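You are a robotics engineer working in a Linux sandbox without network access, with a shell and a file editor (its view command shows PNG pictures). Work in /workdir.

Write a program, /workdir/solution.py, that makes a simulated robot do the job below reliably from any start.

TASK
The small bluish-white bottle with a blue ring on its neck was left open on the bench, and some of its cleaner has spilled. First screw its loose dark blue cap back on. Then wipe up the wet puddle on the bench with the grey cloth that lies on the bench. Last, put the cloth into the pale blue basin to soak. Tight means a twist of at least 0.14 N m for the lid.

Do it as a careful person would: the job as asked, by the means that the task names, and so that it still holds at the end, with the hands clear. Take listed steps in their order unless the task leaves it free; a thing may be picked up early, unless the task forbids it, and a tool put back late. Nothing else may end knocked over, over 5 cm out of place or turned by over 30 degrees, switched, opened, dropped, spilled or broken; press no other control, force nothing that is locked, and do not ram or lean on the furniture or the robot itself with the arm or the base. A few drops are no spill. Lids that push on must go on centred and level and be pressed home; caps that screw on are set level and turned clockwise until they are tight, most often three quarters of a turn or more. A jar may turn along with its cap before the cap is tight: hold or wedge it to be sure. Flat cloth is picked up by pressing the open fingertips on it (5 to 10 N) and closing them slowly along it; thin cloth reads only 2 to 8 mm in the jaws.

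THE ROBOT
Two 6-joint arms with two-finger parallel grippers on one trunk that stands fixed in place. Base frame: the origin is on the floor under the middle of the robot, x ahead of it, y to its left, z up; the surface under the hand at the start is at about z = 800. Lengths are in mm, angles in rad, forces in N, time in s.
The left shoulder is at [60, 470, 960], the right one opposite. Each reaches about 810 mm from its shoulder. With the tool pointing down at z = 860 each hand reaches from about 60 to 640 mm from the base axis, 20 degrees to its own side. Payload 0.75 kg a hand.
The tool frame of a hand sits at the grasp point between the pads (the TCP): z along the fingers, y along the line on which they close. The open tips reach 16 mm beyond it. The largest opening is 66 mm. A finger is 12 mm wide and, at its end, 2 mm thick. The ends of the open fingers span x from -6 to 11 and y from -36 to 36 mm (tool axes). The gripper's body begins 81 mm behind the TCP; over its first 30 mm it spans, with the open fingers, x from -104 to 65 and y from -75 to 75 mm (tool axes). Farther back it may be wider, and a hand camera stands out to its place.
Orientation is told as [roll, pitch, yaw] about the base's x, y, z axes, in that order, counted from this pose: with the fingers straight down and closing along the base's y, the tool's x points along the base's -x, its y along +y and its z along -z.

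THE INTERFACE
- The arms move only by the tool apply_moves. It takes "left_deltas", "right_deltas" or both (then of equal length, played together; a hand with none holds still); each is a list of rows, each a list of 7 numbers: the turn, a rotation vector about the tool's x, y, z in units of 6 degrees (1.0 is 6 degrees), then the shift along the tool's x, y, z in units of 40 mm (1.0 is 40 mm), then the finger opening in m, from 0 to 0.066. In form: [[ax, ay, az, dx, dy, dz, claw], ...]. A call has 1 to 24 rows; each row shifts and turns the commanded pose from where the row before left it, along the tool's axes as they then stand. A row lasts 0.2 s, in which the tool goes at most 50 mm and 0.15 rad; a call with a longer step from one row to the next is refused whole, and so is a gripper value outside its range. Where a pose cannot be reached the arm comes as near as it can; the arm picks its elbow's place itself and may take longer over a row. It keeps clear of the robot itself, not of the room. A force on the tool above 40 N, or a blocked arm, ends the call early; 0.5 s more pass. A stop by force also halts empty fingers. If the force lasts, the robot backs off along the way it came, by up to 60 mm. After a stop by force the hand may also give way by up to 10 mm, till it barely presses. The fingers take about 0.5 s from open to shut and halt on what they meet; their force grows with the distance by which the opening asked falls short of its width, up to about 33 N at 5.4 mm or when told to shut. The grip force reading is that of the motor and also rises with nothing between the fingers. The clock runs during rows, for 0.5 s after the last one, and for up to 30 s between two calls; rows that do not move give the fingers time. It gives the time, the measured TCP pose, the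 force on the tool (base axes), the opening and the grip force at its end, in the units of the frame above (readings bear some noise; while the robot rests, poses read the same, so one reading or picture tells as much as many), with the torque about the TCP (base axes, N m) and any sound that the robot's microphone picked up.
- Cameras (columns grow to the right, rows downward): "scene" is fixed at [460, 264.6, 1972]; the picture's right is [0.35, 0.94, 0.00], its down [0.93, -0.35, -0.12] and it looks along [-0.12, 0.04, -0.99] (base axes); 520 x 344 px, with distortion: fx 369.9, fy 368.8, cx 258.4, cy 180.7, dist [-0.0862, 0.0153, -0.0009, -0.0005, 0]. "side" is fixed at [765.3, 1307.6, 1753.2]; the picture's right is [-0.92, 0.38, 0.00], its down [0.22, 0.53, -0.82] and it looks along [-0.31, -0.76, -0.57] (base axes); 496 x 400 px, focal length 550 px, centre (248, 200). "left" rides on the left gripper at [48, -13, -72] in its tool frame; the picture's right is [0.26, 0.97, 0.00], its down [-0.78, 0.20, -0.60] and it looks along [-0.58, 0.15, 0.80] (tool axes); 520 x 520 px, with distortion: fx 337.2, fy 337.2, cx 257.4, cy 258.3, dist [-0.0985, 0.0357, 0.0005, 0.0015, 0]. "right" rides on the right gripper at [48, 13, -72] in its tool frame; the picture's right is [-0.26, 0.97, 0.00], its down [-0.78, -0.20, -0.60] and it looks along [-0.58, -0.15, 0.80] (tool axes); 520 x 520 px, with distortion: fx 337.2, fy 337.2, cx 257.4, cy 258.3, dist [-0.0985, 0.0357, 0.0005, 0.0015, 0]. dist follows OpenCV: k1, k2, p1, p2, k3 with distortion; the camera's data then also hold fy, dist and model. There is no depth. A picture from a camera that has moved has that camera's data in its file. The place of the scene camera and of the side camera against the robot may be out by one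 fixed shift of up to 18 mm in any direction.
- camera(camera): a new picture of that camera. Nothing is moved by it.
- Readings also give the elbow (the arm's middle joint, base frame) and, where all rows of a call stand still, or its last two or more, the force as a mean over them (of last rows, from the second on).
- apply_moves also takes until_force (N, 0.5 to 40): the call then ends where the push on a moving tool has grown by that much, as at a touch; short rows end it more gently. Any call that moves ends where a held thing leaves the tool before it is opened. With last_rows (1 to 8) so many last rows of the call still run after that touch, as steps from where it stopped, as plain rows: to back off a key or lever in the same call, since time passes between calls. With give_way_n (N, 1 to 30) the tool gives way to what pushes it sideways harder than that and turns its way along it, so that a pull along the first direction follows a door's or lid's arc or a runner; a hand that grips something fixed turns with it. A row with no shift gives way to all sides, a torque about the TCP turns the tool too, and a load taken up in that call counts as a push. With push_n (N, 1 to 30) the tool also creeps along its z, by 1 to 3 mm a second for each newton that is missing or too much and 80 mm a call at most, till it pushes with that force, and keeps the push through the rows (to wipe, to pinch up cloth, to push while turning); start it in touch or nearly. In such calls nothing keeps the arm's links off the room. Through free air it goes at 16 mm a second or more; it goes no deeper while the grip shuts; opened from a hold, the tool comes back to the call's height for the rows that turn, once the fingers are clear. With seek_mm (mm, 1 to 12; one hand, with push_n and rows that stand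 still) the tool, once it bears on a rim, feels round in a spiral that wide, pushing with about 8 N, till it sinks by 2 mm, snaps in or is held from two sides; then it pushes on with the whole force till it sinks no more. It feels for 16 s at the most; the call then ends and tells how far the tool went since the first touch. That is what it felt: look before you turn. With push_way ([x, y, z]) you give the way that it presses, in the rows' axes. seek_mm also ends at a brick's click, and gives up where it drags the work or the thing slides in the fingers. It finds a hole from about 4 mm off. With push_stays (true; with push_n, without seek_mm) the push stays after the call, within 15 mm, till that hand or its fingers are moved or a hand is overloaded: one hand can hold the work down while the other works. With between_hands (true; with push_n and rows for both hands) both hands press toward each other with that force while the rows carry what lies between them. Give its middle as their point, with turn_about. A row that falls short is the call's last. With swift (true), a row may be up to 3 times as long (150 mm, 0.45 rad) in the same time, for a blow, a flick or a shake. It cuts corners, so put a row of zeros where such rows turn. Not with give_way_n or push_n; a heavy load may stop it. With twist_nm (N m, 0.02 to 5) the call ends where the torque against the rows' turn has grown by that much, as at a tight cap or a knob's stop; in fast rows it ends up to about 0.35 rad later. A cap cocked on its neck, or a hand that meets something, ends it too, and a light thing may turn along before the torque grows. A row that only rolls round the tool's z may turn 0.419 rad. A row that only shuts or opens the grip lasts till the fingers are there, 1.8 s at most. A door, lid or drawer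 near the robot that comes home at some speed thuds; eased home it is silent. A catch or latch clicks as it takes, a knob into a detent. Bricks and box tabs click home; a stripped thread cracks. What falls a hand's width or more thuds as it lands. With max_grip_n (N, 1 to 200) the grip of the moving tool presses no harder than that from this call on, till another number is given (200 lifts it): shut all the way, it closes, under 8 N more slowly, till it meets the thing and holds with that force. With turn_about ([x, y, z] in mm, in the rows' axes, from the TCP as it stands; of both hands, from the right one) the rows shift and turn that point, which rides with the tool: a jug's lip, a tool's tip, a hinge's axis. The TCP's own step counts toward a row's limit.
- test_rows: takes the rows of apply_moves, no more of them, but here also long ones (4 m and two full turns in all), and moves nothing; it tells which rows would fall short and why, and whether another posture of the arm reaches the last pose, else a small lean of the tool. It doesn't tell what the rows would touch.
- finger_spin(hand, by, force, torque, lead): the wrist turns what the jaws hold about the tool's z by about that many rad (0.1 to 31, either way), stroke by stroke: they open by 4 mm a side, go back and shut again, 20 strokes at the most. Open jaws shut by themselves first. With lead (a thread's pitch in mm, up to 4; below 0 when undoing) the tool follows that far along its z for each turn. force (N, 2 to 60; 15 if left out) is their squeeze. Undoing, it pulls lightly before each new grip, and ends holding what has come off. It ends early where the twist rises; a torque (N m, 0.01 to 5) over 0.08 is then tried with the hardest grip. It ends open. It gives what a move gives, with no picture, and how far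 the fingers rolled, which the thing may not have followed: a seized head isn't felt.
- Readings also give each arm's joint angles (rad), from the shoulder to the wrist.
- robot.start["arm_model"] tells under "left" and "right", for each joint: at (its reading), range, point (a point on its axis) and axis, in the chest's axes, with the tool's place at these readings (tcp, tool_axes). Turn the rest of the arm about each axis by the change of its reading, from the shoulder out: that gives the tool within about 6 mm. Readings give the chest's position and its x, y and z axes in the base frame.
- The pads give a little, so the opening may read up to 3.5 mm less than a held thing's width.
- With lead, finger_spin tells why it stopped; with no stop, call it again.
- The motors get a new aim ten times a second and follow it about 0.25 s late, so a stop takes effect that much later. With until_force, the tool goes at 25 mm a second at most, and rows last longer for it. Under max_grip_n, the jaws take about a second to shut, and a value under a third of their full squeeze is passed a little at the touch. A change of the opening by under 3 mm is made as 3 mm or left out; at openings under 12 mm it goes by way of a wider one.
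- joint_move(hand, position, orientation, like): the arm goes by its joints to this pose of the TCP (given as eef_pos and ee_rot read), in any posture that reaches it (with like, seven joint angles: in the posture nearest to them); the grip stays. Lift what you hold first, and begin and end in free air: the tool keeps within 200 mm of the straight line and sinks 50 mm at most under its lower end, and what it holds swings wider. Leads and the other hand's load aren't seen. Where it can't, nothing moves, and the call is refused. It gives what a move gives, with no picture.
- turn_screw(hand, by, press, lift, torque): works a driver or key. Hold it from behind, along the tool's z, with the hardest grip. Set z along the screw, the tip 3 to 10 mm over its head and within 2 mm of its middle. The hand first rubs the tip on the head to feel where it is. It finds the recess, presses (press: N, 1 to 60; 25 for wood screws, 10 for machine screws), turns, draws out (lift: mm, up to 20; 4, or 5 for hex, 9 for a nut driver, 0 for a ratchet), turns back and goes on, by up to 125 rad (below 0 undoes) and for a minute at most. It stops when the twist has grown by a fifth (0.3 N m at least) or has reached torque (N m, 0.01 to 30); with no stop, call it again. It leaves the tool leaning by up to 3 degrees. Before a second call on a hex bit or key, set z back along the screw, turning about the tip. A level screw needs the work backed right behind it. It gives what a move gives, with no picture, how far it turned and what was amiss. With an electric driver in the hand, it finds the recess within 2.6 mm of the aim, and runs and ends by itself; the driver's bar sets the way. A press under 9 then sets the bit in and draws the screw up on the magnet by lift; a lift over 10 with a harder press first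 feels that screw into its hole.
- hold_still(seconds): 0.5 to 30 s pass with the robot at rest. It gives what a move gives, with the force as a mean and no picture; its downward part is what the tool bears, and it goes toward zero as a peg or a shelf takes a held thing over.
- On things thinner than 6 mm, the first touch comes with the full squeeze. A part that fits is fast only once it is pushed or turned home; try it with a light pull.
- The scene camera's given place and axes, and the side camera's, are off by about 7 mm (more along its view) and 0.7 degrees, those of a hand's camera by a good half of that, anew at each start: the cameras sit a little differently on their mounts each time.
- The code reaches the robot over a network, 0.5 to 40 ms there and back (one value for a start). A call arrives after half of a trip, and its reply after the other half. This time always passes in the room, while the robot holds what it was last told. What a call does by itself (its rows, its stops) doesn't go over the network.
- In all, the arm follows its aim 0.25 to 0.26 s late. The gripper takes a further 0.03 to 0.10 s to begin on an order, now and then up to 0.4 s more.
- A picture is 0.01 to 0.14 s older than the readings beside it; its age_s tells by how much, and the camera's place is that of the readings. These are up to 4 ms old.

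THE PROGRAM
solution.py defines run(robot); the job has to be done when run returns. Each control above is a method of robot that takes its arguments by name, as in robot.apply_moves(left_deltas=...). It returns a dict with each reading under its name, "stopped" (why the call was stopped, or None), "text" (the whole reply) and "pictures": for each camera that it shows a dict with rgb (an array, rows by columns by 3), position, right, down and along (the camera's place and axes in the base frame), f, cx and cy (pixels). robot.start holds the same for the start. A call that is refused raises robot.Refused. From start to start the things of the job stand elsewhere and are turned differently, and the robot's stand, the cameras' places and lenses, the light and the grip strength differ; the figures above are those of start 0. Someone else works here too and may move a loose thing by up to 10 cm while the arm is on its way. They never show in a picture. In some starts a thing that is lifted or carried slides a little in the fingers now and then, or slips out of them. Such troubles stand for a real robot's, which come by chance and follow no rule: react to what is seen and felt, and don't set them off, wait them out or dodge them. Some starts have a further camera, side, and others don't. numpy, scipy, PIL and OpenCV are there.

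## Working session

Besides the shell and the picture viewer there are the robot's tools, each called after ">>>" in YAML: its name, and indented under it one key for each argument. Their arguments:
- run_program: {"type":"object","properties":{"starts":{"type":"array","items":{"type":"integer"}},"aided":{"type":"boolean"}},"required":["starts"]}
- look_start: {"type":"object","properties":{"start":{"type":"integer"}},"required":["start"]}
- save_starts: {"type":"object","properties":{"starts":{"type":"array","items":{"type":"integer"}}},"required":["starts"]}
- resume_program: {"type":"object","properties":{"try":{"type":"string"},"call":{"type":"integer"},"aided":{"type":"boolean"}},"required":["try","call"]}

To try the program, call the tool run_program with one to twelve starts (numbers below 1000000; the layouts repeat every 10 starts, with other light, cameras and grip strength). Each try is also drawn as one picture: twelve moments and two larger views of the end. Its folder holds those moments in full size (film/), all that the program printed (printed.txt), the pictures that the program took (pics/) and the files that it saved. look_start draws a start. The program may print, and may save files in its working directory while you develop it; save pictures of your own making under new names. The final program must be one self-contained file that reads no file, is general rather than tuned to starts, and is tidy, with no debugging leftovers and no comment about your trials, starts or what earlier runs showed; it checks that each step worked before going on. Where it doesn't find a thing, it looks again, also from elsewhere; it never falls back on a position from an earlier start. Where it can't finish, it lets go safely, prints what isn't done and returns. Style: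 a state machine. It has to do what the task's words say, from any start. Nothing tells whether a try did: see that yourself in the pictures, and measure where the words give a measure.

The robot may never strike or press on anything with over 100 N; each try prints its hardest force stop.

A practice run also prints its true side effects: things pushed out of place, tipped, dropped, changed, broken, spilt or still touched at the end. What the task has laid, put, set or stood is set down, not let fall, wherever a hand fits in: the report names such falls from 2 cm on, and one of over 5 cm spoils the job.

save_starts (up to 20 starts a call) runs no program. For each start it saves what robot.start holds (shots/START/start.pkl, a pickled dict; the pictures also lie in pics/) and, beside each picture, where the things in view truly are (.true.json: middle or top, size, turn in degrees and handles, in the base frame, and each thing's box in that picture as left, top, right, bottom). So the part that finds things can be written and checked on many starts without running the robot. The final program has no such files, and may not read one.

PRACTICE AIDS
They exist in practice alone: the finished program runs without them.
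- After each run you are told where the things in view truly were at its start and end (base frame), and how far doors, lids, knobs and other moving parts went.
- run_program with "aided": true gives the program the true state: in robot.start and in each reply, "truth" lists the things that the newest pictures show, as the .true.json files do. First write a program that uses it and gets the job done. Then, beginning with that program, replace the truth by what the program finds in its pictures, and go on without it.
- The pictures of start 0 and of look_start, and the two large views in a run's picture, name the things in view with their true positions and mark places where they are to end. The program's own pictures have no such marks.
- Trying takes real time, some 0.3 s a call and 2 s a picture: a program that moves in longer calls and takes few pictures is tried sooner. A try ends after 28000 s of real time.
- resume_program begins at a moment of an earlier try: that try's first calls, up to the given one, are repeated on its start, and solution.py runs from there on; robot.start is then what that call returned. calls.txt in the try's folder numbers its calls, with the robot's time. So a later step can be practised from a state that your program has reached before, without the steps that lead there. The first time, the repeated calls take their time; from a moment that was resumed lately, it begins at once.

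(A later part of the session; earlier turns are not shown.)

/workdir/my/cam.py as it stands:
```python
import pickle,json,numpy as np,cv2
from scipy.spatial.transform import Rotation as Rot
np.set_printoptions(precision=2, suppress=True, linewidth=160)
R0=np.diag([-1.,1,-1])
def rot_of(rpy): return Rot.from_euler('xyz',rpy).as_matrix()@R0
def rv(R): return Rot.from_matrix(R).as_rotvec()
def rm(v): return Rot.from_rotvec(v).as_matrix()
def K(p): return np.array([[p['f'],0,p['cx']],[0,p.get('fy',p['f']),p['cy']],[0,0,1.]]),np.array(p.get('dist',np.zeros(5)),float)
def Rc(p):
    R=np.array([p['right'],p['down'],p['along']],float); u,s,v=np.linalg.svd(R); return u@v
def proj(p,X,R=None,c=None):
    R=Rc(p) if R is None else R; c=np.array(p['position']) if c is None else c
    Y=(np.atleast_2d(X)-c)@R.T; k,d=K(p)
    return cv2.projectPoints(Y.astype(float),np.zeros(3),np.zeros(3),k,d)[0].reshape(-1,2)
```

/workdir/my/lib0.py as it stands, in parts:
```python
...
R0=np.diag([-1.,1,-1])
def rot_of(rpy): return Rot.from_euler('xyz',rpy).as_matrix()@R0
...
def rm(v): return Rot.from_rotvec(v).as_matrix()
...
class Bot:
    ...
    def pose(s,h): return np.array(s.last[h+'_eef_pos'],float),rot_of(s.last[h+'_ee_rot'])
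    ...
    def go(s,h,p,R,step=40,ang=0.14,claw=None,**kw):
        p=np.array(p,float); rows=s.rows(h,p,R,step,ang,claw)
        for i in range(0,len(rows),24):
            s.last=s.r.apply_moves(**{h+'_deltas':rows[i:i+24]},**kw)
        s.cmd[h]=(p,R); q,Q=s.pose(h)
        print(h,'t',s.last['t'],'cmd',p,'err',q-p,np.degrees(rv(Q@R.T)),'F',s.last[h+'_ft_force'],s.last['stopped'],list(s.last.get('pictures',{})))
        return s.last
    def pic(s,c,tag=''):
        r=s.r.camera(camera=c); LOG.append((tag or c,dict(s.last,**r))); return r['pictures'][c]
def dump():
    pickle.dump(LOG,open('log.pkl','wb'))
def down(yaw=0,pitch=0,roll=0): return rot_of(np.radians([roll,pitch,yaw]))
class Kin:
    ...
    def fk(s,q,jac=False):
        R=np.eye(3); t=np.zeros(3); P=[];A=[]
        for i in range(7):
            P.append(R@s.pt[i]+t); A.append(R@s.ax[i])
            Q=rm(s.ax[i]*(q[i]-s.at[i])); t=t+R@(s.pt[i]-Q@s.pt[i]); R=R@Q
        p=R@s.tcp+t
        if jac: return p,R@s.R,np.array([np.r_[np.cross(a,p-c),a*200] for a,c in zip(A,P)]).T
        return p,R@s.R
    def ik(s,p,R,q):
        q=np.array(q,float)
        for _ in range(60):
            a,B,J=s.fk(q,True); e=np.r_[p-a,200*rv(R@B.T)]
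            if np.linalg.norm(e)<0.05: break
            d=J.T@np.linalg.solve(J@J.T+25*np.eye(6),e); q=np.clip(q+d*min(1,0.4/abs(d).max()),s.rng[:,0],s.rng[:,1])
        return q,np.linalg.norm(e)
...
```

View /workdir/my/a.png

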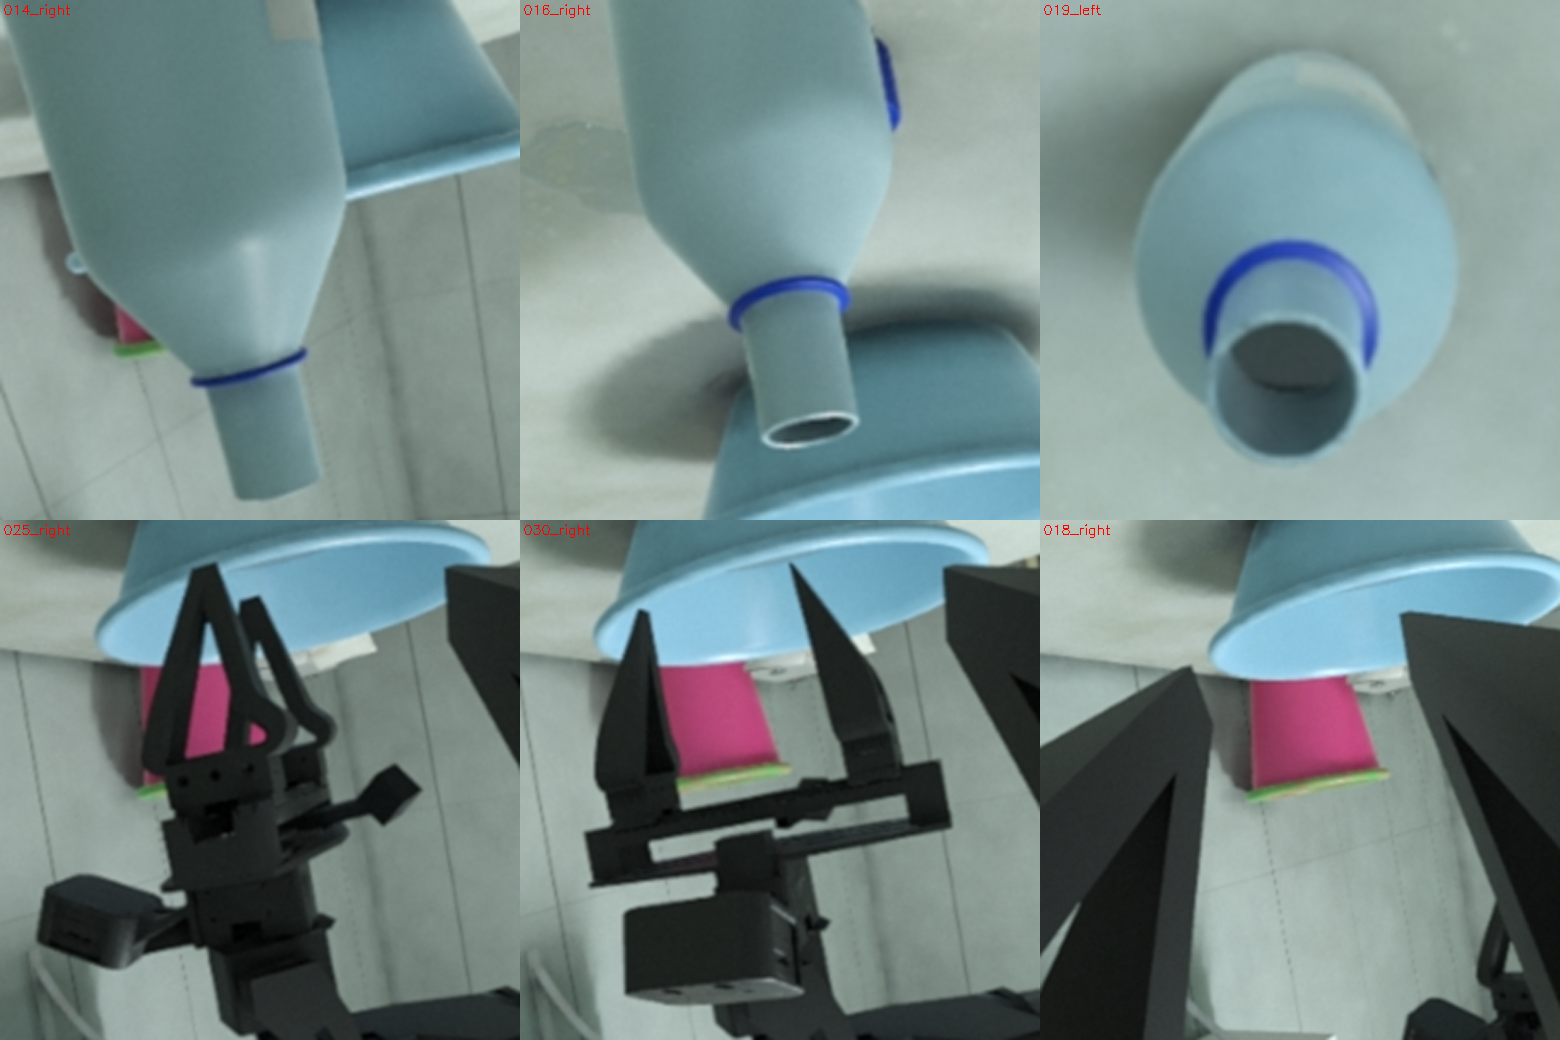

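```bash
cd /workdir; cat > my/v0.py <<'E'
from cam import *
from scipy.optimize import least_squares
from scipy.ndimage import map_coordinates
class View:
    def __init__(s,p):
        s.rgb=p['rgb']; s.R=Rc(p); s.c=np.array(p['position'],float); s.K,s.d=K(p)
        s.f=cv2.GaussianBlur(s.rgb.astype(np.float32),(0,0),0.8)
        r,g,b=s.f.transpose(2,0,1)
        s.blue=(b-np.maximum(r,g))/(b+25)
        l=np.log(s.f+12); s.ch=np.stack([l.mean(2),3*(l[...,2]-l[...,0]),3*(l[...,2]-l[...,1])])
    def px(s,X):
        Y=(np.atleast_2d(X)-s.c)@s.R.T; n=Y[:,:2]/np.maximum(Y[:,2:],1); x,y=n.T; r=np.minimum(x*x+y*y,2); k1,k2,p1,p2,k3=s.d
        g=1+r*(k1+r*(k2+r*k3))
        return np.c_[s.K[0,0]*(x*g+2*p1*x*y+p2*(r+2*x*x))+s.K[0,2],s.K[1,1]*(y*g+p1*(r+2*y*y)+2*p2*x*y)+s.K[1,2]]
    def ray(s,uv):
        n=cv2.undistortPointsIter(np.array(uv,float).reshape(-1,1,2),s.K,s.d,None,None,(3,30,1e-6)).reshape(-1,2)
        d=np.c_[n,np.ones(len(n))]@s.R; return d/np.linalg.norm(d,axis=1,keepdims=True)
def frame(view,o,a):
    u=view.c-o; h=u@a; u=u-h*a; D=np.linalg.norm(u); u=u/D
    return u,np.cross(a,u),D,h
def flank(view,o,a,r0,z0,r1,z1,n):
    u,v,D,h=frame(view,o,a); out=[]
    t=np.linspace(0,1,n); r=r0+(r1-r0)*t; z=z0+(z1-z0)*t; k=(r1-r0)/(z1-z0)
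    c=np.clip((r0+k*(h-z0))/D,-1,1); sn=np.sqrt(1-c*c)
    return [o+np.outer(z,a)+np.outer(r,c*u+sg*sn*v) for sg in(1,-1)]
def arc(view,o,a,r,z,a0,a1,n):
    u,v,D,h=frame(view,o,a); t=np.linspace(a0,a1,n)
    return o+z*a+r*(np.outer(np.cos(t),u)+np.outer(np.sin(t),v))
def search(view,uv,kind,w):
    t=np.gradient(uv,axis=0); t/=np.linalg.norm(t,axis=1,keepdims=True)+1e-9; n=np.c_[t[:,1],-t[:,0]]
    k=np.arange(-w-1,w+1.01,0.5); P=uv[:,None]+k[None,:,None]*n[:,None]
    def S(im): return sum(map_coordinates(im,[P[...,1]+j*t[:,1:],P[...,0]+j*t[:,:1]],order=1,mode='nearest') for j in(-1.5,0,1.5))/3
    if kind=='ridge': g=np.maximum(S(view.blue)[:,1:-1]-0.1,0)
    else: g=np.sqrt(sum((lambda x:(x[:,2:]-x[:,:-2])**2)(S(c)) for c in view.ch))
    k=k[1:-1]; i=np.clip(np.argmax(g*np.exp(-0.5*(k/w)**2),1),1,len(k)-2); j=np.arange(len(uv))
    a,b,c=g[j,i-1],g[j,i],g[j,i+1]; off=k[i]+0.25*np.clip((a-c)/np.minimum(a-2*b+c,-1e-9),-1,1)
    H,W=view.blue.shape; ok=(uv>3).all(1)&(uv<[W-4,H-4]).all(1)&(b>=a)&(b>=c)
    return uv+off[:,None]*n,n,ok*np.clip(b/0.05,0,1)
E
cat > my/a3.py <<'E'
from v0 import *
A=pickle.load(open('runs/003_start0/log.pkl','rb')); B=pickle.load(open('runs/002_start0/log.pkl','rb'))
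Rr=[r['pictures']['right'] for t,r in A if t=='right'][:5]; Ll=[r['pictures']['left'] for t,r in B if t=='left'][5:9]
V=[View(p) for p in Rr+Ll]
def axis(t): a=np.array([t[0],t[1],1.]); return a/np.linalg.norm(a)
def curves(v,x,m):
    o=x[:3]; a=axis(x[3:5]); rn,hn,rr,zs,rc,zb,ri=m; u,_,D,h=frame(v,o,a)
    C=[(arc(v,o,a,rr,0,-1.6,1.6,30),'ridge')]
    C+=[(c,'e') for c in flank(v,o,a,rn,5,rn,hn-2,10)]
    if D>60: C+=[(c,'e') for c in flank(v,o,a,30,zb+10,30,zs-8,30)]
    if h<60: C+=[(c,'e') for c in flank(v,o,a,30+(rc-30)*0.25,zs*0.75,rc+(30-rc)*0.15,zs*0.15,10)]
    if h>60:
        C+=[(arc(v,o,a,30,zb,-1,1,20),'e'),(arc(v,o,a,ri,hn,-3.1,3.1,40),'e'),(arc(v,o,a,rn,hn,1.7,4.6,20),'e')]
        C+=[(arc(v,o,a,30,zs,1.1,2.3,20),'e'),(arc(v,o,a,30,zs,-2.3,-1.1,20),'e')]+[(c,'e') for c in flank(v,o,a,30,zb+5,30,zs-20,12)]
    elif h<10: C+=[(arc(v,o,a,rn,hn,-1.2,1.2,10),'e')]
    return C
m=np.array([11,30,13,-33,12.5,-153,9.5]); X=[]
for v in V:
    o=np.array([286,29,953.]); q=v.px(o)[0]
    n,lab,st,ce=cv2.connectedComponentsWithStats((v.blue>0.22).astype(np.uint8))
    i=1+np.argmin([np.linalg.norm(ce[i]-q)+(1000 if st[i,4]<30 else 0) for i in range(1,n)])
    c=v.px(arc(v,o,axis([0,0]),13,0,-1.7,1.7,30)).mean(0)
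    d=v.ray([q+ce[i]-c])[0]; o2=v.c+d*np.linalg.norm(o-v.c); Q=Rot.align_vectors([o2-v.c],[o-v.c])[0].as_matrix(); a=Q[:,2]
    X.append(np.r_[o2,a[:2]/a[2]])
X=np.array(X)
for it,w in enumerate([10,8,6,5,4,3,2,2,2]):
    M=[[search(v,v.px(c),k,w) for c,k in curves(v,x,m)] for v,x in zip(V,X)]
    def res(z):
        out=[(z[:7]-m)*(100 if it<3 else 0.05)]
        for v,x,ms in zip(V,z[7:].reshape(-1,5),M):
            for (c,k),(t,n,wt) in zip(curves(v,x,z[:7]),ms): out.append(((v.px(c)-t)*n).sum(1)*wt)
            out.append(x[3:]/0.1)
        return np.concatenate(out)
    z=least_squares(res,np.r_[m,X.ravel()],loss='cauchy',f_scale=w/4,x_scale='jac',max_nfev=10).x; m=z[:7]; X=z[7:].reshape(-1,5); print(m)
ims=[]
for v,x in zip(V,X):
    print(x[:3],np.degrees(x[3:])); im=cv2.resize(v.rgb[...,::-1].copy(),None,fx=2,fy=2)
    for c,k in curves(v,x,m):
        for q in v.px(c): cv2.circle(im,tuple(np.round(q*2+0.5).astype(int).tolist()),1,(0,0,255),-1)
    q=(v.px(x[:3]-[0,0,20])[0]*2).astype(int); q=np.clip(q-200,0,640); ims.append(im[q[1]:q[1]+400,q[0]:q[0]+400])
cv2.imwrite('my/a.png',np.vstack([np.hstack(ims[:4]),np.hstack(ims[4:8])]))
E
python3 my/a3.py
```

```text
[  10.99   29.99   12.85  -33.     12.5  -153.      9.51]
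[  10.99   29.98   12.49  -32.99   12.5  -153.      9.51]
[  10.99   29.98   12.49  -32.99   12.5  -153.      9.52]
[  11.21   29.22   12.66  -30.93   12.22 -132.79    9.74]
[  11.31   29.2    12.7   -30.51   11.98 -129.8     9.75]
[  11.33   29.22   12.74  -30.61   11.96 -129.59    9.74]
[  11.31   29.25   12.76  -30.43   11.8  -129.06    9.76]
[  11.33   29.23   12.78  -30.37   11.72 -127.35    9.77]
[  11.29   29.28   12.76  -30.45   11.76 -128.17    9.75]
[296.37  25.85 954.93] [1.62 1.25]
[294.76  24.7  955.06] [0.97 0.28]
[293.26  25.26 955.17] [1.12 0.01]
[295.11  26.44 955.3 ] [1.46 0.49]
[283.62  31.52 953.22] [4.18 2.6 ]
[292.12  38.58 947.26] [-0.33 -2.9 ]
[292.58  39.6  947.4 ] [-0.77 -3.24]
[292.73  39.58 946.92] [-1.12 -3.16]
[293.02  39.57 947.27] [-1.42 -2.7 ]
```

View /workdir/my/a.png

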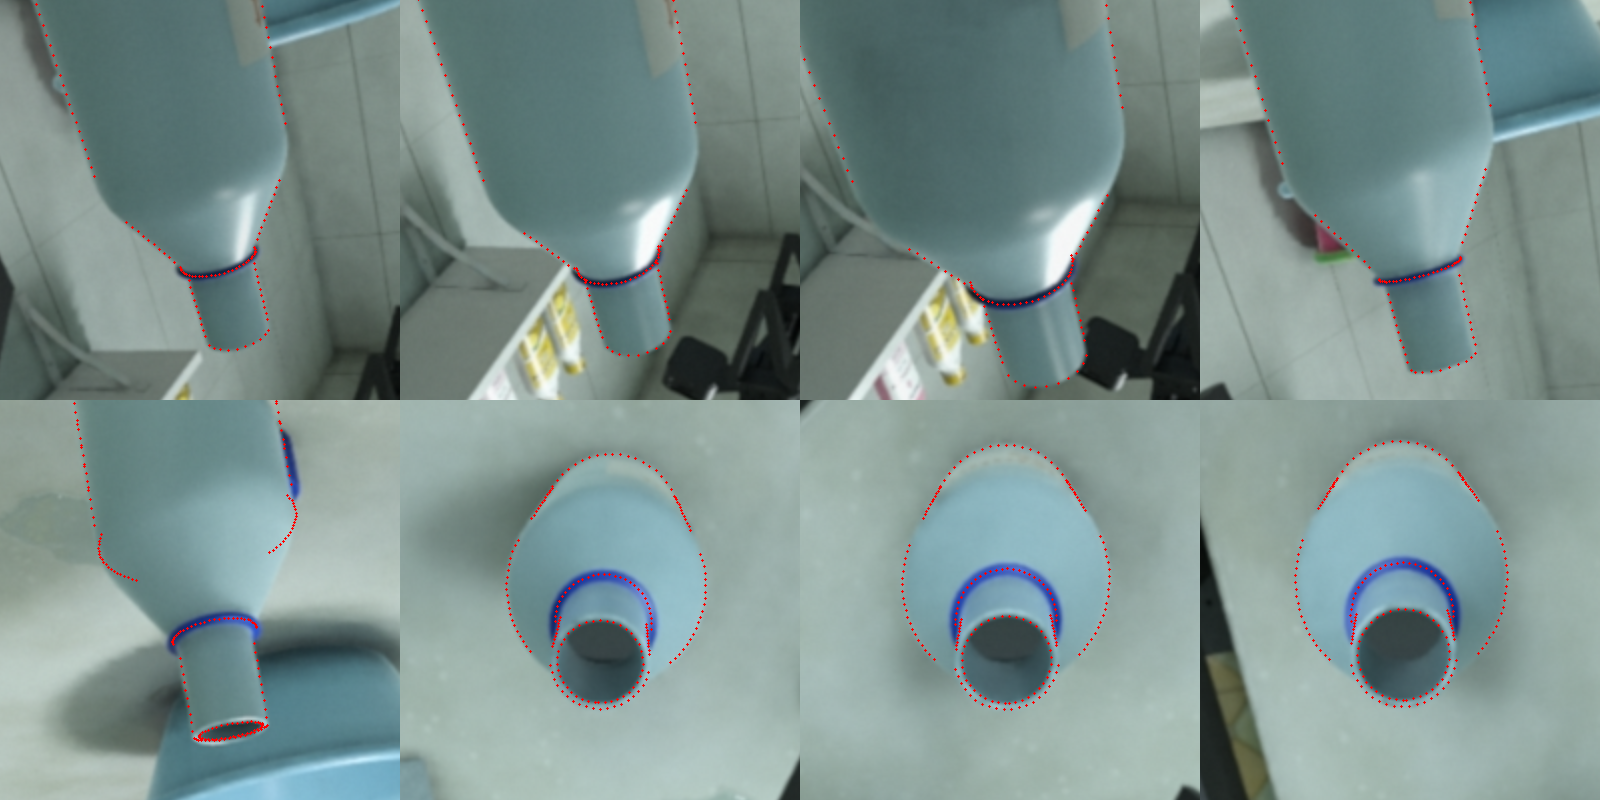

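```bash
cd /workdir; cat > my/a4.py <<'E'
from v0 import *
S=[0,1,2,4,5,6,7,8,9,10,11,12,14,15,16,17,18,19]
V=[]
for s in S:
    d=pickle.load(open(f'shots/{s}/start.pkl','rb'))
    for h in('left','right'):
        p=dict(d['pictures'][h]); v=View(p); R=rot_of(d[h+'_ee_rot']); t=np.array(d[h+'_eef_pos'])
        v.c0=R.T@(v.c-t); v.R0=v.R@R; v.c=v.c0; v.R=v.R0; v.h=h; v.s=s; v.half=33; V.append(v)
v=V[0]
def on_y(uv,y): d=v.ray([uv])[0]; return v.c+d*(y-v.c[1])/d[1]
for a,b in[((147,158),(370,213)),((146,188),(356,240))]:
    print(on_y(a,-33),on_y(b,33))
print(on_y((60,345),-33),on_y((378,345),33))
print([on_y((50,166),y) for y in(-40,-45,-50)],[on_y((470,262),y) for y in(40,45,50)])
E
python3 my/a4.py
```

```text
[ 10.63 -33.    14.52] [ 9.19 33.   17.39]
[  0.86 -33.    16.23] [-1.01 33.   17.44]
[ -2.22 -33.   -37.39] [ -8.03  33.   -19.02]
[array([ 21.09, -40.  , -21.2 ]), array([ 16.17, -45.  , -11.99]), array([ 11.26, -50.  ,  -2.77])] [array([ 20.03,  40.  , -18.55]), array([ 17.36,  45.  , -13.48]), array([14.68, 50.  , -8.41])]
```

```bash
cd /workdir; cat > my/a5.py <<'E'
exec(open('my/a4.py').read().split('v=V[0]')[0])
for v in V:
    v.ch=np.log(v.f.mean(2)+40)[None]
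L0=np.array([[0,0,16.5],[-8,0,-20],[10,1,16.5],[0,0,16.5],[10,2,16.5],[18,11,-14]],float)
def curves(v,L):
    out=[]
    for sg in(-1,1):
        for i,(a,b,n) in enumerate([(0.05,1,25),(0.2,0.8,8),(0.06,1,20)]):
            P=L[2*i]+np.outer(np.linspace(a,b,n),L[2*i+1]-L[2*i]); P=P+[0,v.half,0]; out.append(P*[1,sg,1])
    return out
def setv(v,x): v.c=v.c0+x[:3]; v.R=v.R0@rm(x[3:])
def init(v,L):
    g=cv2.GaussianBlur(v.ch[0],(0,0),1.5); gy,gx=np.gradient(g); best=(-1,0)
    for dx in np.arange(-8,8.1,1):
      for dy in np.arange(-8,8.1,1):
        for dz in (-4,0,4):
            x=np.r_[np.array([dx,dy,dz])@v.R0,0,0,0]; setv(v,x); sc=0
            U=v.px(np.vstack(curves(v,L))); 
            sc=np.hypot(gx,gy)[np.clip(U[:,1].round().astype(int),0,519),np.clip(U[:,0].round().astype(int),0,519)].sum() if 0 else G[np.clip(U[:,1].round().astype(int),0,519),np.clip(U[:,0].round().astype(int),0,519)].sum()
            if sc>best[0]: best=(sc,x)
    return best[1]
X=[]
for v in V:
    g=cv2.GaussianBlur(v.ch[0],(0,0),2.5); G=np.hypot(*np.gradient(g)); X.append(init(v,L0))
X=np.array(X); L=L0.copy()
from scipy.sparse import lil_matrix
for it,w in enumerate([10,8,6,4,3,2,2]):
    M=[]
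    for v,x in zip(V,X): setv(v,x); M.append([search(v,v.px(c),'e',w) for c in curves(v,L)])
    def res(z):
        LL=z[:18].reshape(6,3); out=[(LL-L0).ravel()*0.05]
        for v,x,ms in zip(V,z[18:].reshape(-1,6),M):
            setv(v,x)
            for c,(t,n,wt) in zip(curves(v,LL),ms): out.append(((v.px(c)-t)*n).sum(1)*wt)
            out.append(np.r_[x[:3]/2.5,x[3:]/0.005]*0.4)
        return np.concatenate(out)
    z0=np.r_[L.ravel(),X.ravel()]; n=len(res(z0)); sp=lil_matrix((n,len(z0))); sp[:,:18]=1; k=(n-18)//len(V)
    for i in range(len(V)): sp[18+i*k:18+(i+1)*k,18+6*i:24+6*i]=1
    r=least_squares(res,z0,loss='cauchy',f_scale=w/4,x_scale='jac',jac_sparsity=sp,max_nfev=15); z=r.x; L=z[:18].reshape(6,3); X=z[18:].reshape(-1,6); print(np.median(abs(r.fun)))
print(L); R=r.fun[18:].reshape(len(V),-1)
for v,x,e in zip(V,X,R): print(v.s,v.h,x[:3],np.degrees(x[3:]),np.percentile(abs(e),[50,90]))
print(X.mean(0),X.std(0))
E
time python3 my/a5.py
```

```text
0.39828565732626475
0.2928787118625171
0.2021085055738748
0.12360349376566948
0.08653238074370301
0.06558180044025039
0.06364299571689061
[[  0.43  -0.82  11.28]
 [ -8.32   1.36 -15.31]
 [ 42.63   0.    18.58]
 [ 42.77  -0.22  18.07]
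 [ 10.33   1.62  16.73]
 [ 17.74  10.8  -14.03]]
0 left [-0.01  1.33  0.13] [-0.08  0.07  0.16] [0.06 0.35]
0 right [-2.99 -4.09  2.09] [-0.14  0.18  0.39] [0.08 0.48]
1 left [-0.31  2.15 -2.77] [-0.19 -0.1   0.08] [0.05 0.44]
1 right [-2.33  0.96  1.22] [ 0.11  0.21 -0.38] [0.1  0.43]
2 left [0.15 4.2  5.66] [-0.3   0.05  0.36] [0.04 0.14]
2 right [-0.39 -0.29  3.62] [ 0.33 -0.12 -0.09] [0.1  0.37]
4 left [-1.95  2.97  5.09] [-0.04  0.28  0.26] [0.07 0.43]
4 right [-3.3  -4.4   5.31] [-0.14  0.21  0.19] [0.06 0.37]
5 left [0.39 0.02 2.61] [-0.   -0.07 -0.26] [0.05 0.13]
5 right [1.97 2.41 5.03] [ 0.48  0.16 -0.46] [0.07 0.34]
6 left [ 6.86 -0.38 -1.24] [ 0.55 -0.02 -0.78] [0.1  0.59]
6 right [ 1.43  0.04 -2.29] [ 0.25  0.01 -0.38] [0.09 0.31]
7 left [-0.24  0.27  2.71] [-0.24  0.03  0.25] [0.06 0.39]
7 right [ 3.87  2.97 -1.21] [ 0.13  0.12 -0.02] [0.06 0.23]
8 left [ 2.29  2.31 -0.15] [-0.38 -0.03  0.08] [0.06 0.22]
8 right [ 2.76  1.34 -1.2 ] [ 0.26 -0.05 -0.39] [0.07 0.41]
9 left [-1.76 -0.27  5.36] [-0.52 -0.01  0.7 ] [0.04 0.18]
9 right [ 1.33 -2.8   2.57] [ 0.07 -0.17  0.19] [0.04 0.2 ]
10 left [-3.   -2.89  6.1 ] [ 0.1   0.16 -0.3 ] [0.07 0.4 ]
10 right [2.34 0.49 2.02] [ 0.41 -0.06 -0.24] [0.08 0.32]
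11 left [ 0.79  0.94 -3.88] [-0.14  0.2   0.17] [0.06 0.18]
11 right [ 1.96 -3.74  0.62] [ 0.02 -0.16  0.06] [0.06 0.19]
12 left [ 4.09 -4.19 -3.96] [-0.37 -0.06  0.15] [0.06 0.35]
12 right [ 1.65 -1.67 -0.  ] [ 0.3  -0.06 -0.13] [0.08 0.32]
14 left [-0.3  -1.07  3.56] [-0.71 -0.01  0.35] [0.07 0.33]
14 right [-1.84  0.23  5.83] [-0.04  0.14  0.38] [0.08 0.4 ]
15 left [0.59 6.09 5.68] [-0.15 -0.02  0.17] [0.08 0.21]
15 right [ 0.81 -1.78  3.36] [ 0.44 -0.1  -0.27] [0.05 0.23]
16 left [ 3.89  1.12 -0.02] [-0.23  0.1   0.25] [0.06 0.34]
16 right [2.43 1.67 4.82] [ 0.13 -0.1   0.14] [0.07 0.39]
17 left [ 1.21 -0.03  7.52] [-0.12  0.06  0.17] [0.07 0.34]
17 right [ 0.88 -3.84  4.93] [ 0.29  0.01 -0.05] [0.06 0.31]
18 left [2.63 1.49 3.5 ] [-0.24  0.02  0.28] [0.06 0.16]
18 right [ 1.04 -0.69  4.6 ] [0.46 0.02 0.03] [0.06 0.35]
19 left [ 0.62 -0.48  2.2 ] [-0.06 -0.04 -0.03] [0.07 0.36]
19 right [-0.39 -1.49  4.43] [-0.33  0.    0.41] [0.05 0.2 ]
[ 0.75 -0.03  2.33 -0.    0.    0.  ] [2.17 2.41 3.01 0.01 0.   0.01]
real	0m34.349s
user	0m34.232s
sys	0m0.308s
```

```bash
cd /workdir; python3 - <<'E'
s=open('my/a5.py').read()
s=s.replace("L0=np.array([[0,0,16.5],[-8,0,-20],[10,1,16.5],[0,0,16.5],[10,2,16.5],[18,11,-14]],float)","L0=np.array([[0,0,16.5],[-8,1,-15],[10,0,16.5],[0,0,16.5],[10,1.6,16.5],[18,11,-14]],float)")
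s=s.replace("out=[(LL-L0).ravel()*0.05]","out=[(LL-L0).ravel()*np.array([.05,.05,.05,.05,.05,5,5,.05,.05,.05,.05,.05,.05,.05,5,.05,.05,5])]; LL=LL.copy(); LL[3]=LL[0]")
s=s.replace("L=z[:18].reshape(6,3); X=z[18:].reshape(-1,6);","L=z[:18].reshape(6,3); L[3]=L[0]; X=z[18:].reshape(-1,6); mu=X[:,:3].mean(0)*[1,0,1]; X[:,:3]-=mu; L-=mu; L0-=mu;")
s=s.replace("for v,x,e in zip(V,X,R): print","for v,x,e in list(zip(V,X,R))[:4]: print")
s+='''
A=pickle.load(open('runs/003_start0/log.pkl','rb'))
for d in [r for t,r in A if t=='right'][3:6]:
    h='right'; v=View(d['pictures'][h]); R=rot_of(d[h+'_ee_rot']); t=np.array(d[h+'_eef_pos'])
    v.c0=R.T@(v.c-t); v.R0=v.R@R; v.half=d['right_opening']/2; v.ch=np.log(v.f.mean(2)+40)[None]; x=X[1].copy()
    for w in (6,4,2,2):
        setv(v,x); ms=[search(v,v.px(c),'e',w) for c in curves(v,L)]
        def res(x):
            setv(v,x); return np.concatenate([((v.px(c)-t)*n).sum(1)*wt for c,(t,n,wt) in zip(curves(v,L),ms)]+[np.r_[x[:3]/2.5,x[3:]/0.005]*0.4])
        r=least_squares(res,x,loss='cauchy',f_scale=w/4,x_scale='jac'); x=r.x
    print(v.half,x[:3],np.degrees(x[3:]),np.percentile(abs(r.fun),[50,90]))
'''
open('my/a5.py','w').write(s)
E
python3 my/a5.py
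```

```text
0.2967573138425291
0.19792581246233426
0.14796941619121168
0.12036695054277136
0.10014631675680516
0.07736713008882452
0.07470463568847589
[[  0.05  -0.49  14.74]
 [ -8.82   1.67 -12.86]
 [  9.07  -0.4   14.83]
 [  0.05  -0.49  14.74]
 [  9.37   1.36  15.42]
 [ 16.78  11.32 -16.09]]
0 left [-0.74  1.08 -2.36] [-0.13  0.05  0.21] [0.09 0.35]
0 right [-3.8  -3.9  -0.22] [-0.12  0.16  0.36] [0.08 0.41]
1 left [-0.69  1.93 -4.87] [-0.2   0.19  0.12] [0.06 0.28]
1 right [-3.17  1.17 -1.09] [ 0.24  0.16 -0.45] [0.15 0.44]
[ 0.   -0.01  0.   -0.    0.    0.  ] [2.18 2.39 3.11 0.01 0.   0.01]
33.0 [-2.93 -4.03  0.04] [-0.04  0.74  0.47] [0.06 0.18]
33.0 [-2.91 -4.03  0.39] [-0.01  0.77  0.49] [0.08 0.25]
15.05 [-4.96 -4.76  2.67] [0.35 0.16 0.23] [0.06 0.36]
```

```bash
cd /workdir; cat > my/e3.py <<'E'
import io,contextlib
def run(robot):
    b=Bot(robot); h='left'; k=Kin(robot.start,h); D=[]
    b.go('right',[300,-250,1080],down())
    b.go(h,[330,100,1030],down(-50))
    for c in (0.066,0.045,0.028,0.016,0.066):
        b.last=robot.apply_moves(left_deltas=[[0,0,0,0,0,0,c]]*3,right_deltas=[[0,0,0,0,0,0,c]]*3); b.pic('left'); b.pic('right')
    q0,_=k.ik(*b.cmd[h],b.last[h+'_joint angles'])
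    def to(q):
        with contextlib.redirect_stdout(io.StringIO()): b.go(h,*k.fk(q))
        p,R=b.pose(h); qm,_=k.ik(p,R,q); J=k.fk(qm,True)[2]
        tau=J.T@np.r_[b.last[h+'_ft_force'],np.array(b.last[h+'_ft_torque'])*5]/1000
        D.append((q.copy(),qm,tau,b.last['t'],b.last[h+'_joint angles']))
    for j in (0,1,3,4,5,6):
        for d in (0.01,0.02,0.03,0.04,0.04,0.04,0.03,0.02,0.01,0,-0.01,-0.02,-0.03,-0.04,-0.04,-0.02,-0.01,0):
            q=q0.copy(); q[j]+=d; to(q)
    pickle.dump((q0,D),open('d.pkl','wb')); dump()
E
cat my/lib0.py my/e3.py > solution.py
```

```text
(no output)
```

>>> run_program:
  starts: [0,5]

```text
start 0: the program ran to its end; ended at 89 s after 125 calls; force stops 0; side effects: none; picture: runs/004_start0/film.png
truly, at the start (base frame, mm): tile wash bottle middle [286.0, 29.0, 891.0], turned -147.0 degrees; square grey cloth middle [519.0, -43.0, 818.0], its own corners [[547.0, 30.0, 803.0], [478.0, -51.0, 803.0], [532.0, -192.0, 803.0], [433.0, -22.0, 804.0]], 33% lying open; pale blue basin middle [469.0, 518.0, 866.0], turned -17.0 degrees; lid middle [310.0, 170.0, 814.0], turned -90.0 degrees
truly, at the end (base frame, mm): tile wash bottle middle [286.0, 29.0, 891.0], turned -147.0 degrees; square grey cloth middle [519.0, -43.0, 818.0], its own corners [[547.0, 30.0, 803.0], [478.0, -51.0, 803.0], [532.0, -192.0, 803.0], [433.0, -22.0, 804.0]], 33% lying open; pale blue basin middle [469.0, 518.0, 866.0], turned -17.0 degrees; lid middle [310.0, 170.0, 814.0], turned -90.0 degrees
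right t 2.1 cmd [ 300. -250. 1080.] err [ 0.3  0.9 -1.8] [-0.17  0.63 -0.17] F [10.5, 11.2, 7.3] None []
left t 4.0 cmd [ 330.  100. 1030.] err [-2.1  4.2  1.4] [0.29 0.1  0.61] F [-10.3, 15.0, -5.1] None []

start 5: the program ran to its end; ended at 89 s after 125 calls; force stops 0; side effects: none; picture: runs/004_start5/film.png
truly, at the start (base frame, mm): tile wash bottle middle [314.0, 76.0, 891.0], turned 118.0 degrees; square grey cloth middle [519.0, -43.0, 818.0], its own corners [[547.0, 30.0, 803.0], [478.0, -51.0, 803.0], [532.0, -192.0, 803.0], [433.0, -22.0, 804.0]], 33% lying open; pale blue basin middle [511.0, 402.0, 866.0], turned -91.0 degrees; lid middle [310.0, 170.0, 814.0], turned -90.0 degrees
truly, at the end (base frame, mm): tile wash bottle middle [314.0, 76.0, 891.0], turned 118.0 degrees; square grey cloth middle [519.0, -43.0, 818.0], its own corners [[547.0, 30.0, 803.0], [478.0, -51.0, 803.0], [532.0, -192.0, 803.0], [433.0, -22.0, 804.0]], 33% lying open; pale blue basin middle [511.0, 402.0, 866.0], turned -91.0 degrees; lid middle [310.0, 170.0, 814.0], turned -90.0 degrees
right t 1.8 cmd [ 300. -250. 1080.] err [-1.3 -4.   0.4] [-0.52  0.4   0.  ] F [-8.9, -8.0, -5.8] None []
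left t 3.8 cmd [ 330.  100. 1030.] err [-1.4  2.7  0.8] [ 0.2  -0.06  0.38] F [-12.3, 15.6, -7.2] None []
```

```bash
cd /workdir; cat > my/a6.py <<'E'
from cam import *
for run in('004_start0','004_start5'):
    q0,D=pickle.load(open(f'runs/{run}/d.pkl','rb'))
    for i,j in enumerate((0,1,3,4,5,6)):
        d=D[18*i:18*i+18]
        if i==0: print('cmd  ',np.round([1000*(x[0][j]-q0[j]) for x in d]).astype(int))
        print(j,'meas',np.round([1000*(x[1][j]-q0[j]) for x in d]).astype(int))
        if run[-1]=='0': print('   tau',np.round([x[2][j] for x in d],1))
E
python3 my/a6.py
```

```text
cmd   [ 10  20  30  40  40  40  30  20  10   0 -10 -20 -30 -40 -40 -20 -10   0]
0 meas [  8  18  27  36  37  37  35  23  14   3  -9 -15 -25 -36 -36 -23 -11  -2]
   tau [-0.4 -0.4 -0.3 -0.3 -0.3 -0.5  0.6  0.6 -0.   0.5  0.2  0.2 -0.1  0.7  0.4 -0.5 -0.6 -0.5]
1 meas [ 2 15 26 32 38 38 37 38 38 37 27 15  6 -7 -7 -7 -7  2]
   tau [-0.4  1.3  1.1 -0.9  1.1  0.9  1.9  2.   1.   1.3  1.6  1.1  1.1 -0.5  0.3 -1.8 -0.1  2. ]
3 meas [  4  11  28  30  31  29  29  27   8  -2  -8 -20 -29 -44 -44 -40 -25 -20]
   tau [-2.8 -1.7 -3.   0.9  1.   0.7  4.1  5.3  5.6  4.9  2.5  5.7  5.1  4.7  4.9 -2.6 -2.7 -2.3]
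4 meas [ -1  10  17  28  28  28  28  21   9   0 -10 -21 -30 -40 -40 -33 -23  -7]
   tau [-0.1 -0.1 -0.3 -0.4 -0.1 -0.3  0.2  0.1  0.1  0.1  0.   0.3  0.2  0.3  0.3 -0.4 -0.3 -0. ]
5 meas [  5  21  22  41  42  41  37  32  25   9   0  -9 -20 -34 -34 -22  -5  -1]
   tau [-2.1  0.7 -1.9  2.2  2.1  2.1  2.   2.6  2.7  0.9  0.7  0.6  0.6 -0.5 -0.4 -1.5  0.7 -0.5]
6 meas [ 11  16  23  37  37  37  33  31  17   5   1 -11 -25 -30 -32 -25 -11  -5]
   tau [-0.  -0.1 -0.  -0.1 -0.1 -0.   0.1  0.   0.1  0.   0.   0.1 -0.  -0.   0.  -0.1 -0.  -0. ]
cmd   [ 10  20  30  40  40  40  30  20  10   0 -10 -20 -30 -40 -40 -20 -10   0]
0 meas [  7  20  31  41  41  41  37  25  17   4  -5 -14 -25 -34 -34 -20 -11  -1]
1 meas [ 6 11 21 32 36 36 37 35 36 36 26 19 10  2  0  0 -1 -1]
3 meas [ -4   7  15  30  31  32  31  25  10   5 -10 -19 -33 -35 -43 -38 -22 -17]
4 meas [ -2  12  26  31  33  33  33  21   9  -4 -14 -21 -26 -40 -40 -28 -19  -8]
5 meas [  7  21  33  40  40  40  37  28  18   9  -2 -12 -23 -34 -35 -25  -9  -4]
6 meas [ 14  17  24  38  38  38  31  24  17   4  -4 -15 -23 -33 -33 -21 -14  -2]
```

```bash
cd /workdir; cat > my/a7.py <<'E'
from v0 import *
from scipy.sparse import lil_matrix
S=[0,1,2,4,5,6,7,8,9,10,11,12,14,15,16,17,18,19]
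def mk(d,h):
    v=View(d['pictures'][h]); R=rot_of(d[h+'_ee_rot']); t=np.array(d[h+'_eef_pos'])
    v.c0=R.T@(v.c-t); v.R0=v.R@R; v.half=min(d[h+'_opening'],66)/2; v.ch=np.log(v.f.mean(2)+40)[None]; return v
GR=[]
for s in S:
    d=pickle.load(open(f'shots/{s}/start.pkl','rb'))
    for h in('left','right'):
        g=[mk(d,h)]
        if s in(0,5): g+=[mk(r,h) for t,r in pickle.load(open(f'runs/004_start{s}/log.pkl','rb')) if t==h][:3]
        GR.append(g)
L0=np.array([[0,-.4,15],[-8.8,1.6,-13],[9,-.4,15],[0,-.4,15],[9.4,1.4,15.4],[16.8,11.3,-16]],float)
def curves(v,L):
    out=[]
    for sg in(-1,1):
        for i,(a,b,n) in enumerate([(0.05,1,25),(0.2,0.8,8),(0.06,1,20)]):
            P=L[2*i]+np.outer(np.linspace(a,b,n),L[2*i+1]-L[2*i]); P=P+[0,v.half,0]; out.append(P*[1,sg,1])
    return out
def setv(v,x): v.c=v.c0+x[:3]; v.R=v.R0@rm(x[3:])
def init(v,L):
    g=cv2.GaussianBlur(v.ch[0],(0,0),2.5); G=np.hypot(*np.gradient(g)); best=(-1,0); C=np.vstack(curves(v,L))
    for dx in np.arange(-8,8.1,1):
      for dy in np.arange(-8,8.1,1):
        for dz in (-4,0,4):
            x=np.r_[np.array([dx,dy,dz])@v.R0,0,0,0]; setv(v,x); U=v.px(C).round().astype(int).clip(0,519); sc=G[U[:,1],U[:,0]].sum()
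            if sc>best[0]: best=(sc,x)
    return best[1]
X=np.array([init(g[0],L0) for g in GR]); L=L0.copy()
for it,w in enumerate([8,6,4,3,2,2,2]):
    M=[]
    for g,x in zip(GR,X):
        for v in g: setv(v,x); v.ms=[search(v,v.px(c),'e',w) for c in curves(v,L)]
    def res(z,idx=False):
        LL=z[:18].reshape(6,3).copy(); out=[(LL-L0).ravel()*np.array([.05,.05,.05,.05,.05,5,5,.05,.05,.05,.05,.05,.05,.05,5,.05,.05,5])]; LL[3]=LL[0]; I=[-1]
        for i,(g,x) in enumerate(zip(GR,z[18:].reshape(-1,6))):
            for v in g:
                setv(v,x)
                for c,(t,n,wt) in zip(curves(v,LL),v.ms): out.append(((v.px(c)-t)*n).sum(1)*wt); I.append(i)
            out.append(np.r_[x[:3]/2.5,x[3:]/0.005]*0.4); I.append(i)
        if idx: return np.concatenate([np.full(len(o),i) for o,i in zip(out,I)])
        return np.concatenate(out)
    z0=np.r_[L.ravel(),X.ravel()]; I=res(z0,True); sp=np.zeros((len(I),len(z0)),bool); sp[:,:18]=1
    for i in range(len(GR)): sp[I==i,18+6*i:24+6*i]=1
    r=least_squares(res,z0,loss='cauchy',f_scale=w/4,x_scale='jac',jac_sparsity=sp,max_nfev=20); z=r.x; L=z[:18].reshape(6,3); L[3]=L[0]; X=z[18:].reshape(-1,6)
    mu=X[:,:3].mean(0)*[1,0,1]; X[:,:3]-=mu; L-=mu; L0-=mu; print(np.median(abs(r.fun)),mu)
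print(L)
for i in(0,1,8,9): print(X[i,:3],np.degrees(X[i,3:]),np.percentile(abs(r.fun[I==i]),[50,90]))
print(X.std(0)*[1,1,1,57,57,57])
E
python3 my/a7.py
```

```text
0.23712309961787137 [0.02 0.   0.24]
0.18164558986966486 [ 0.02  0.   -0.1 ]
0.14153854906277213 [ 0.02  0.   -0.02]
0.11600975709826168 [ 0.01  0.   -0.02]
0.07480207301471295 [ 0.01  0.   -0.01]
0.07563758331988066 [ 0.01  0.   -0.01]
0.07737166118827389 [ 0.01  0.   -0.01]
[[ -0.23  -0.23  15.4 ]
 [ -8.91   2.02  -9.87]
 [  8.91  -0.07  15.67]
 [ -0.23  -0.23  15.4 ]
 [  9.3    2.05  15.3 ]
 [ 16.48  12.8  -16.29]]
[-1.07  1.43 -2.29] [-0.13 -0.17  0.08] [0.11 0.59]
[-4.25 -3.43 -0.5 ] [-0.32  0.2   0.23] [0.09 1.02]
[-0.28 -0.59  0.62] [ 0.25 -0.14  0.06] [0.09 0.61]
[1.01 2.76 3.22] [ 0.58  0.23 -0.21] [0.14 1.19]
[2.21 2.37 3.14 0.28 0.14 0.3 ]
```

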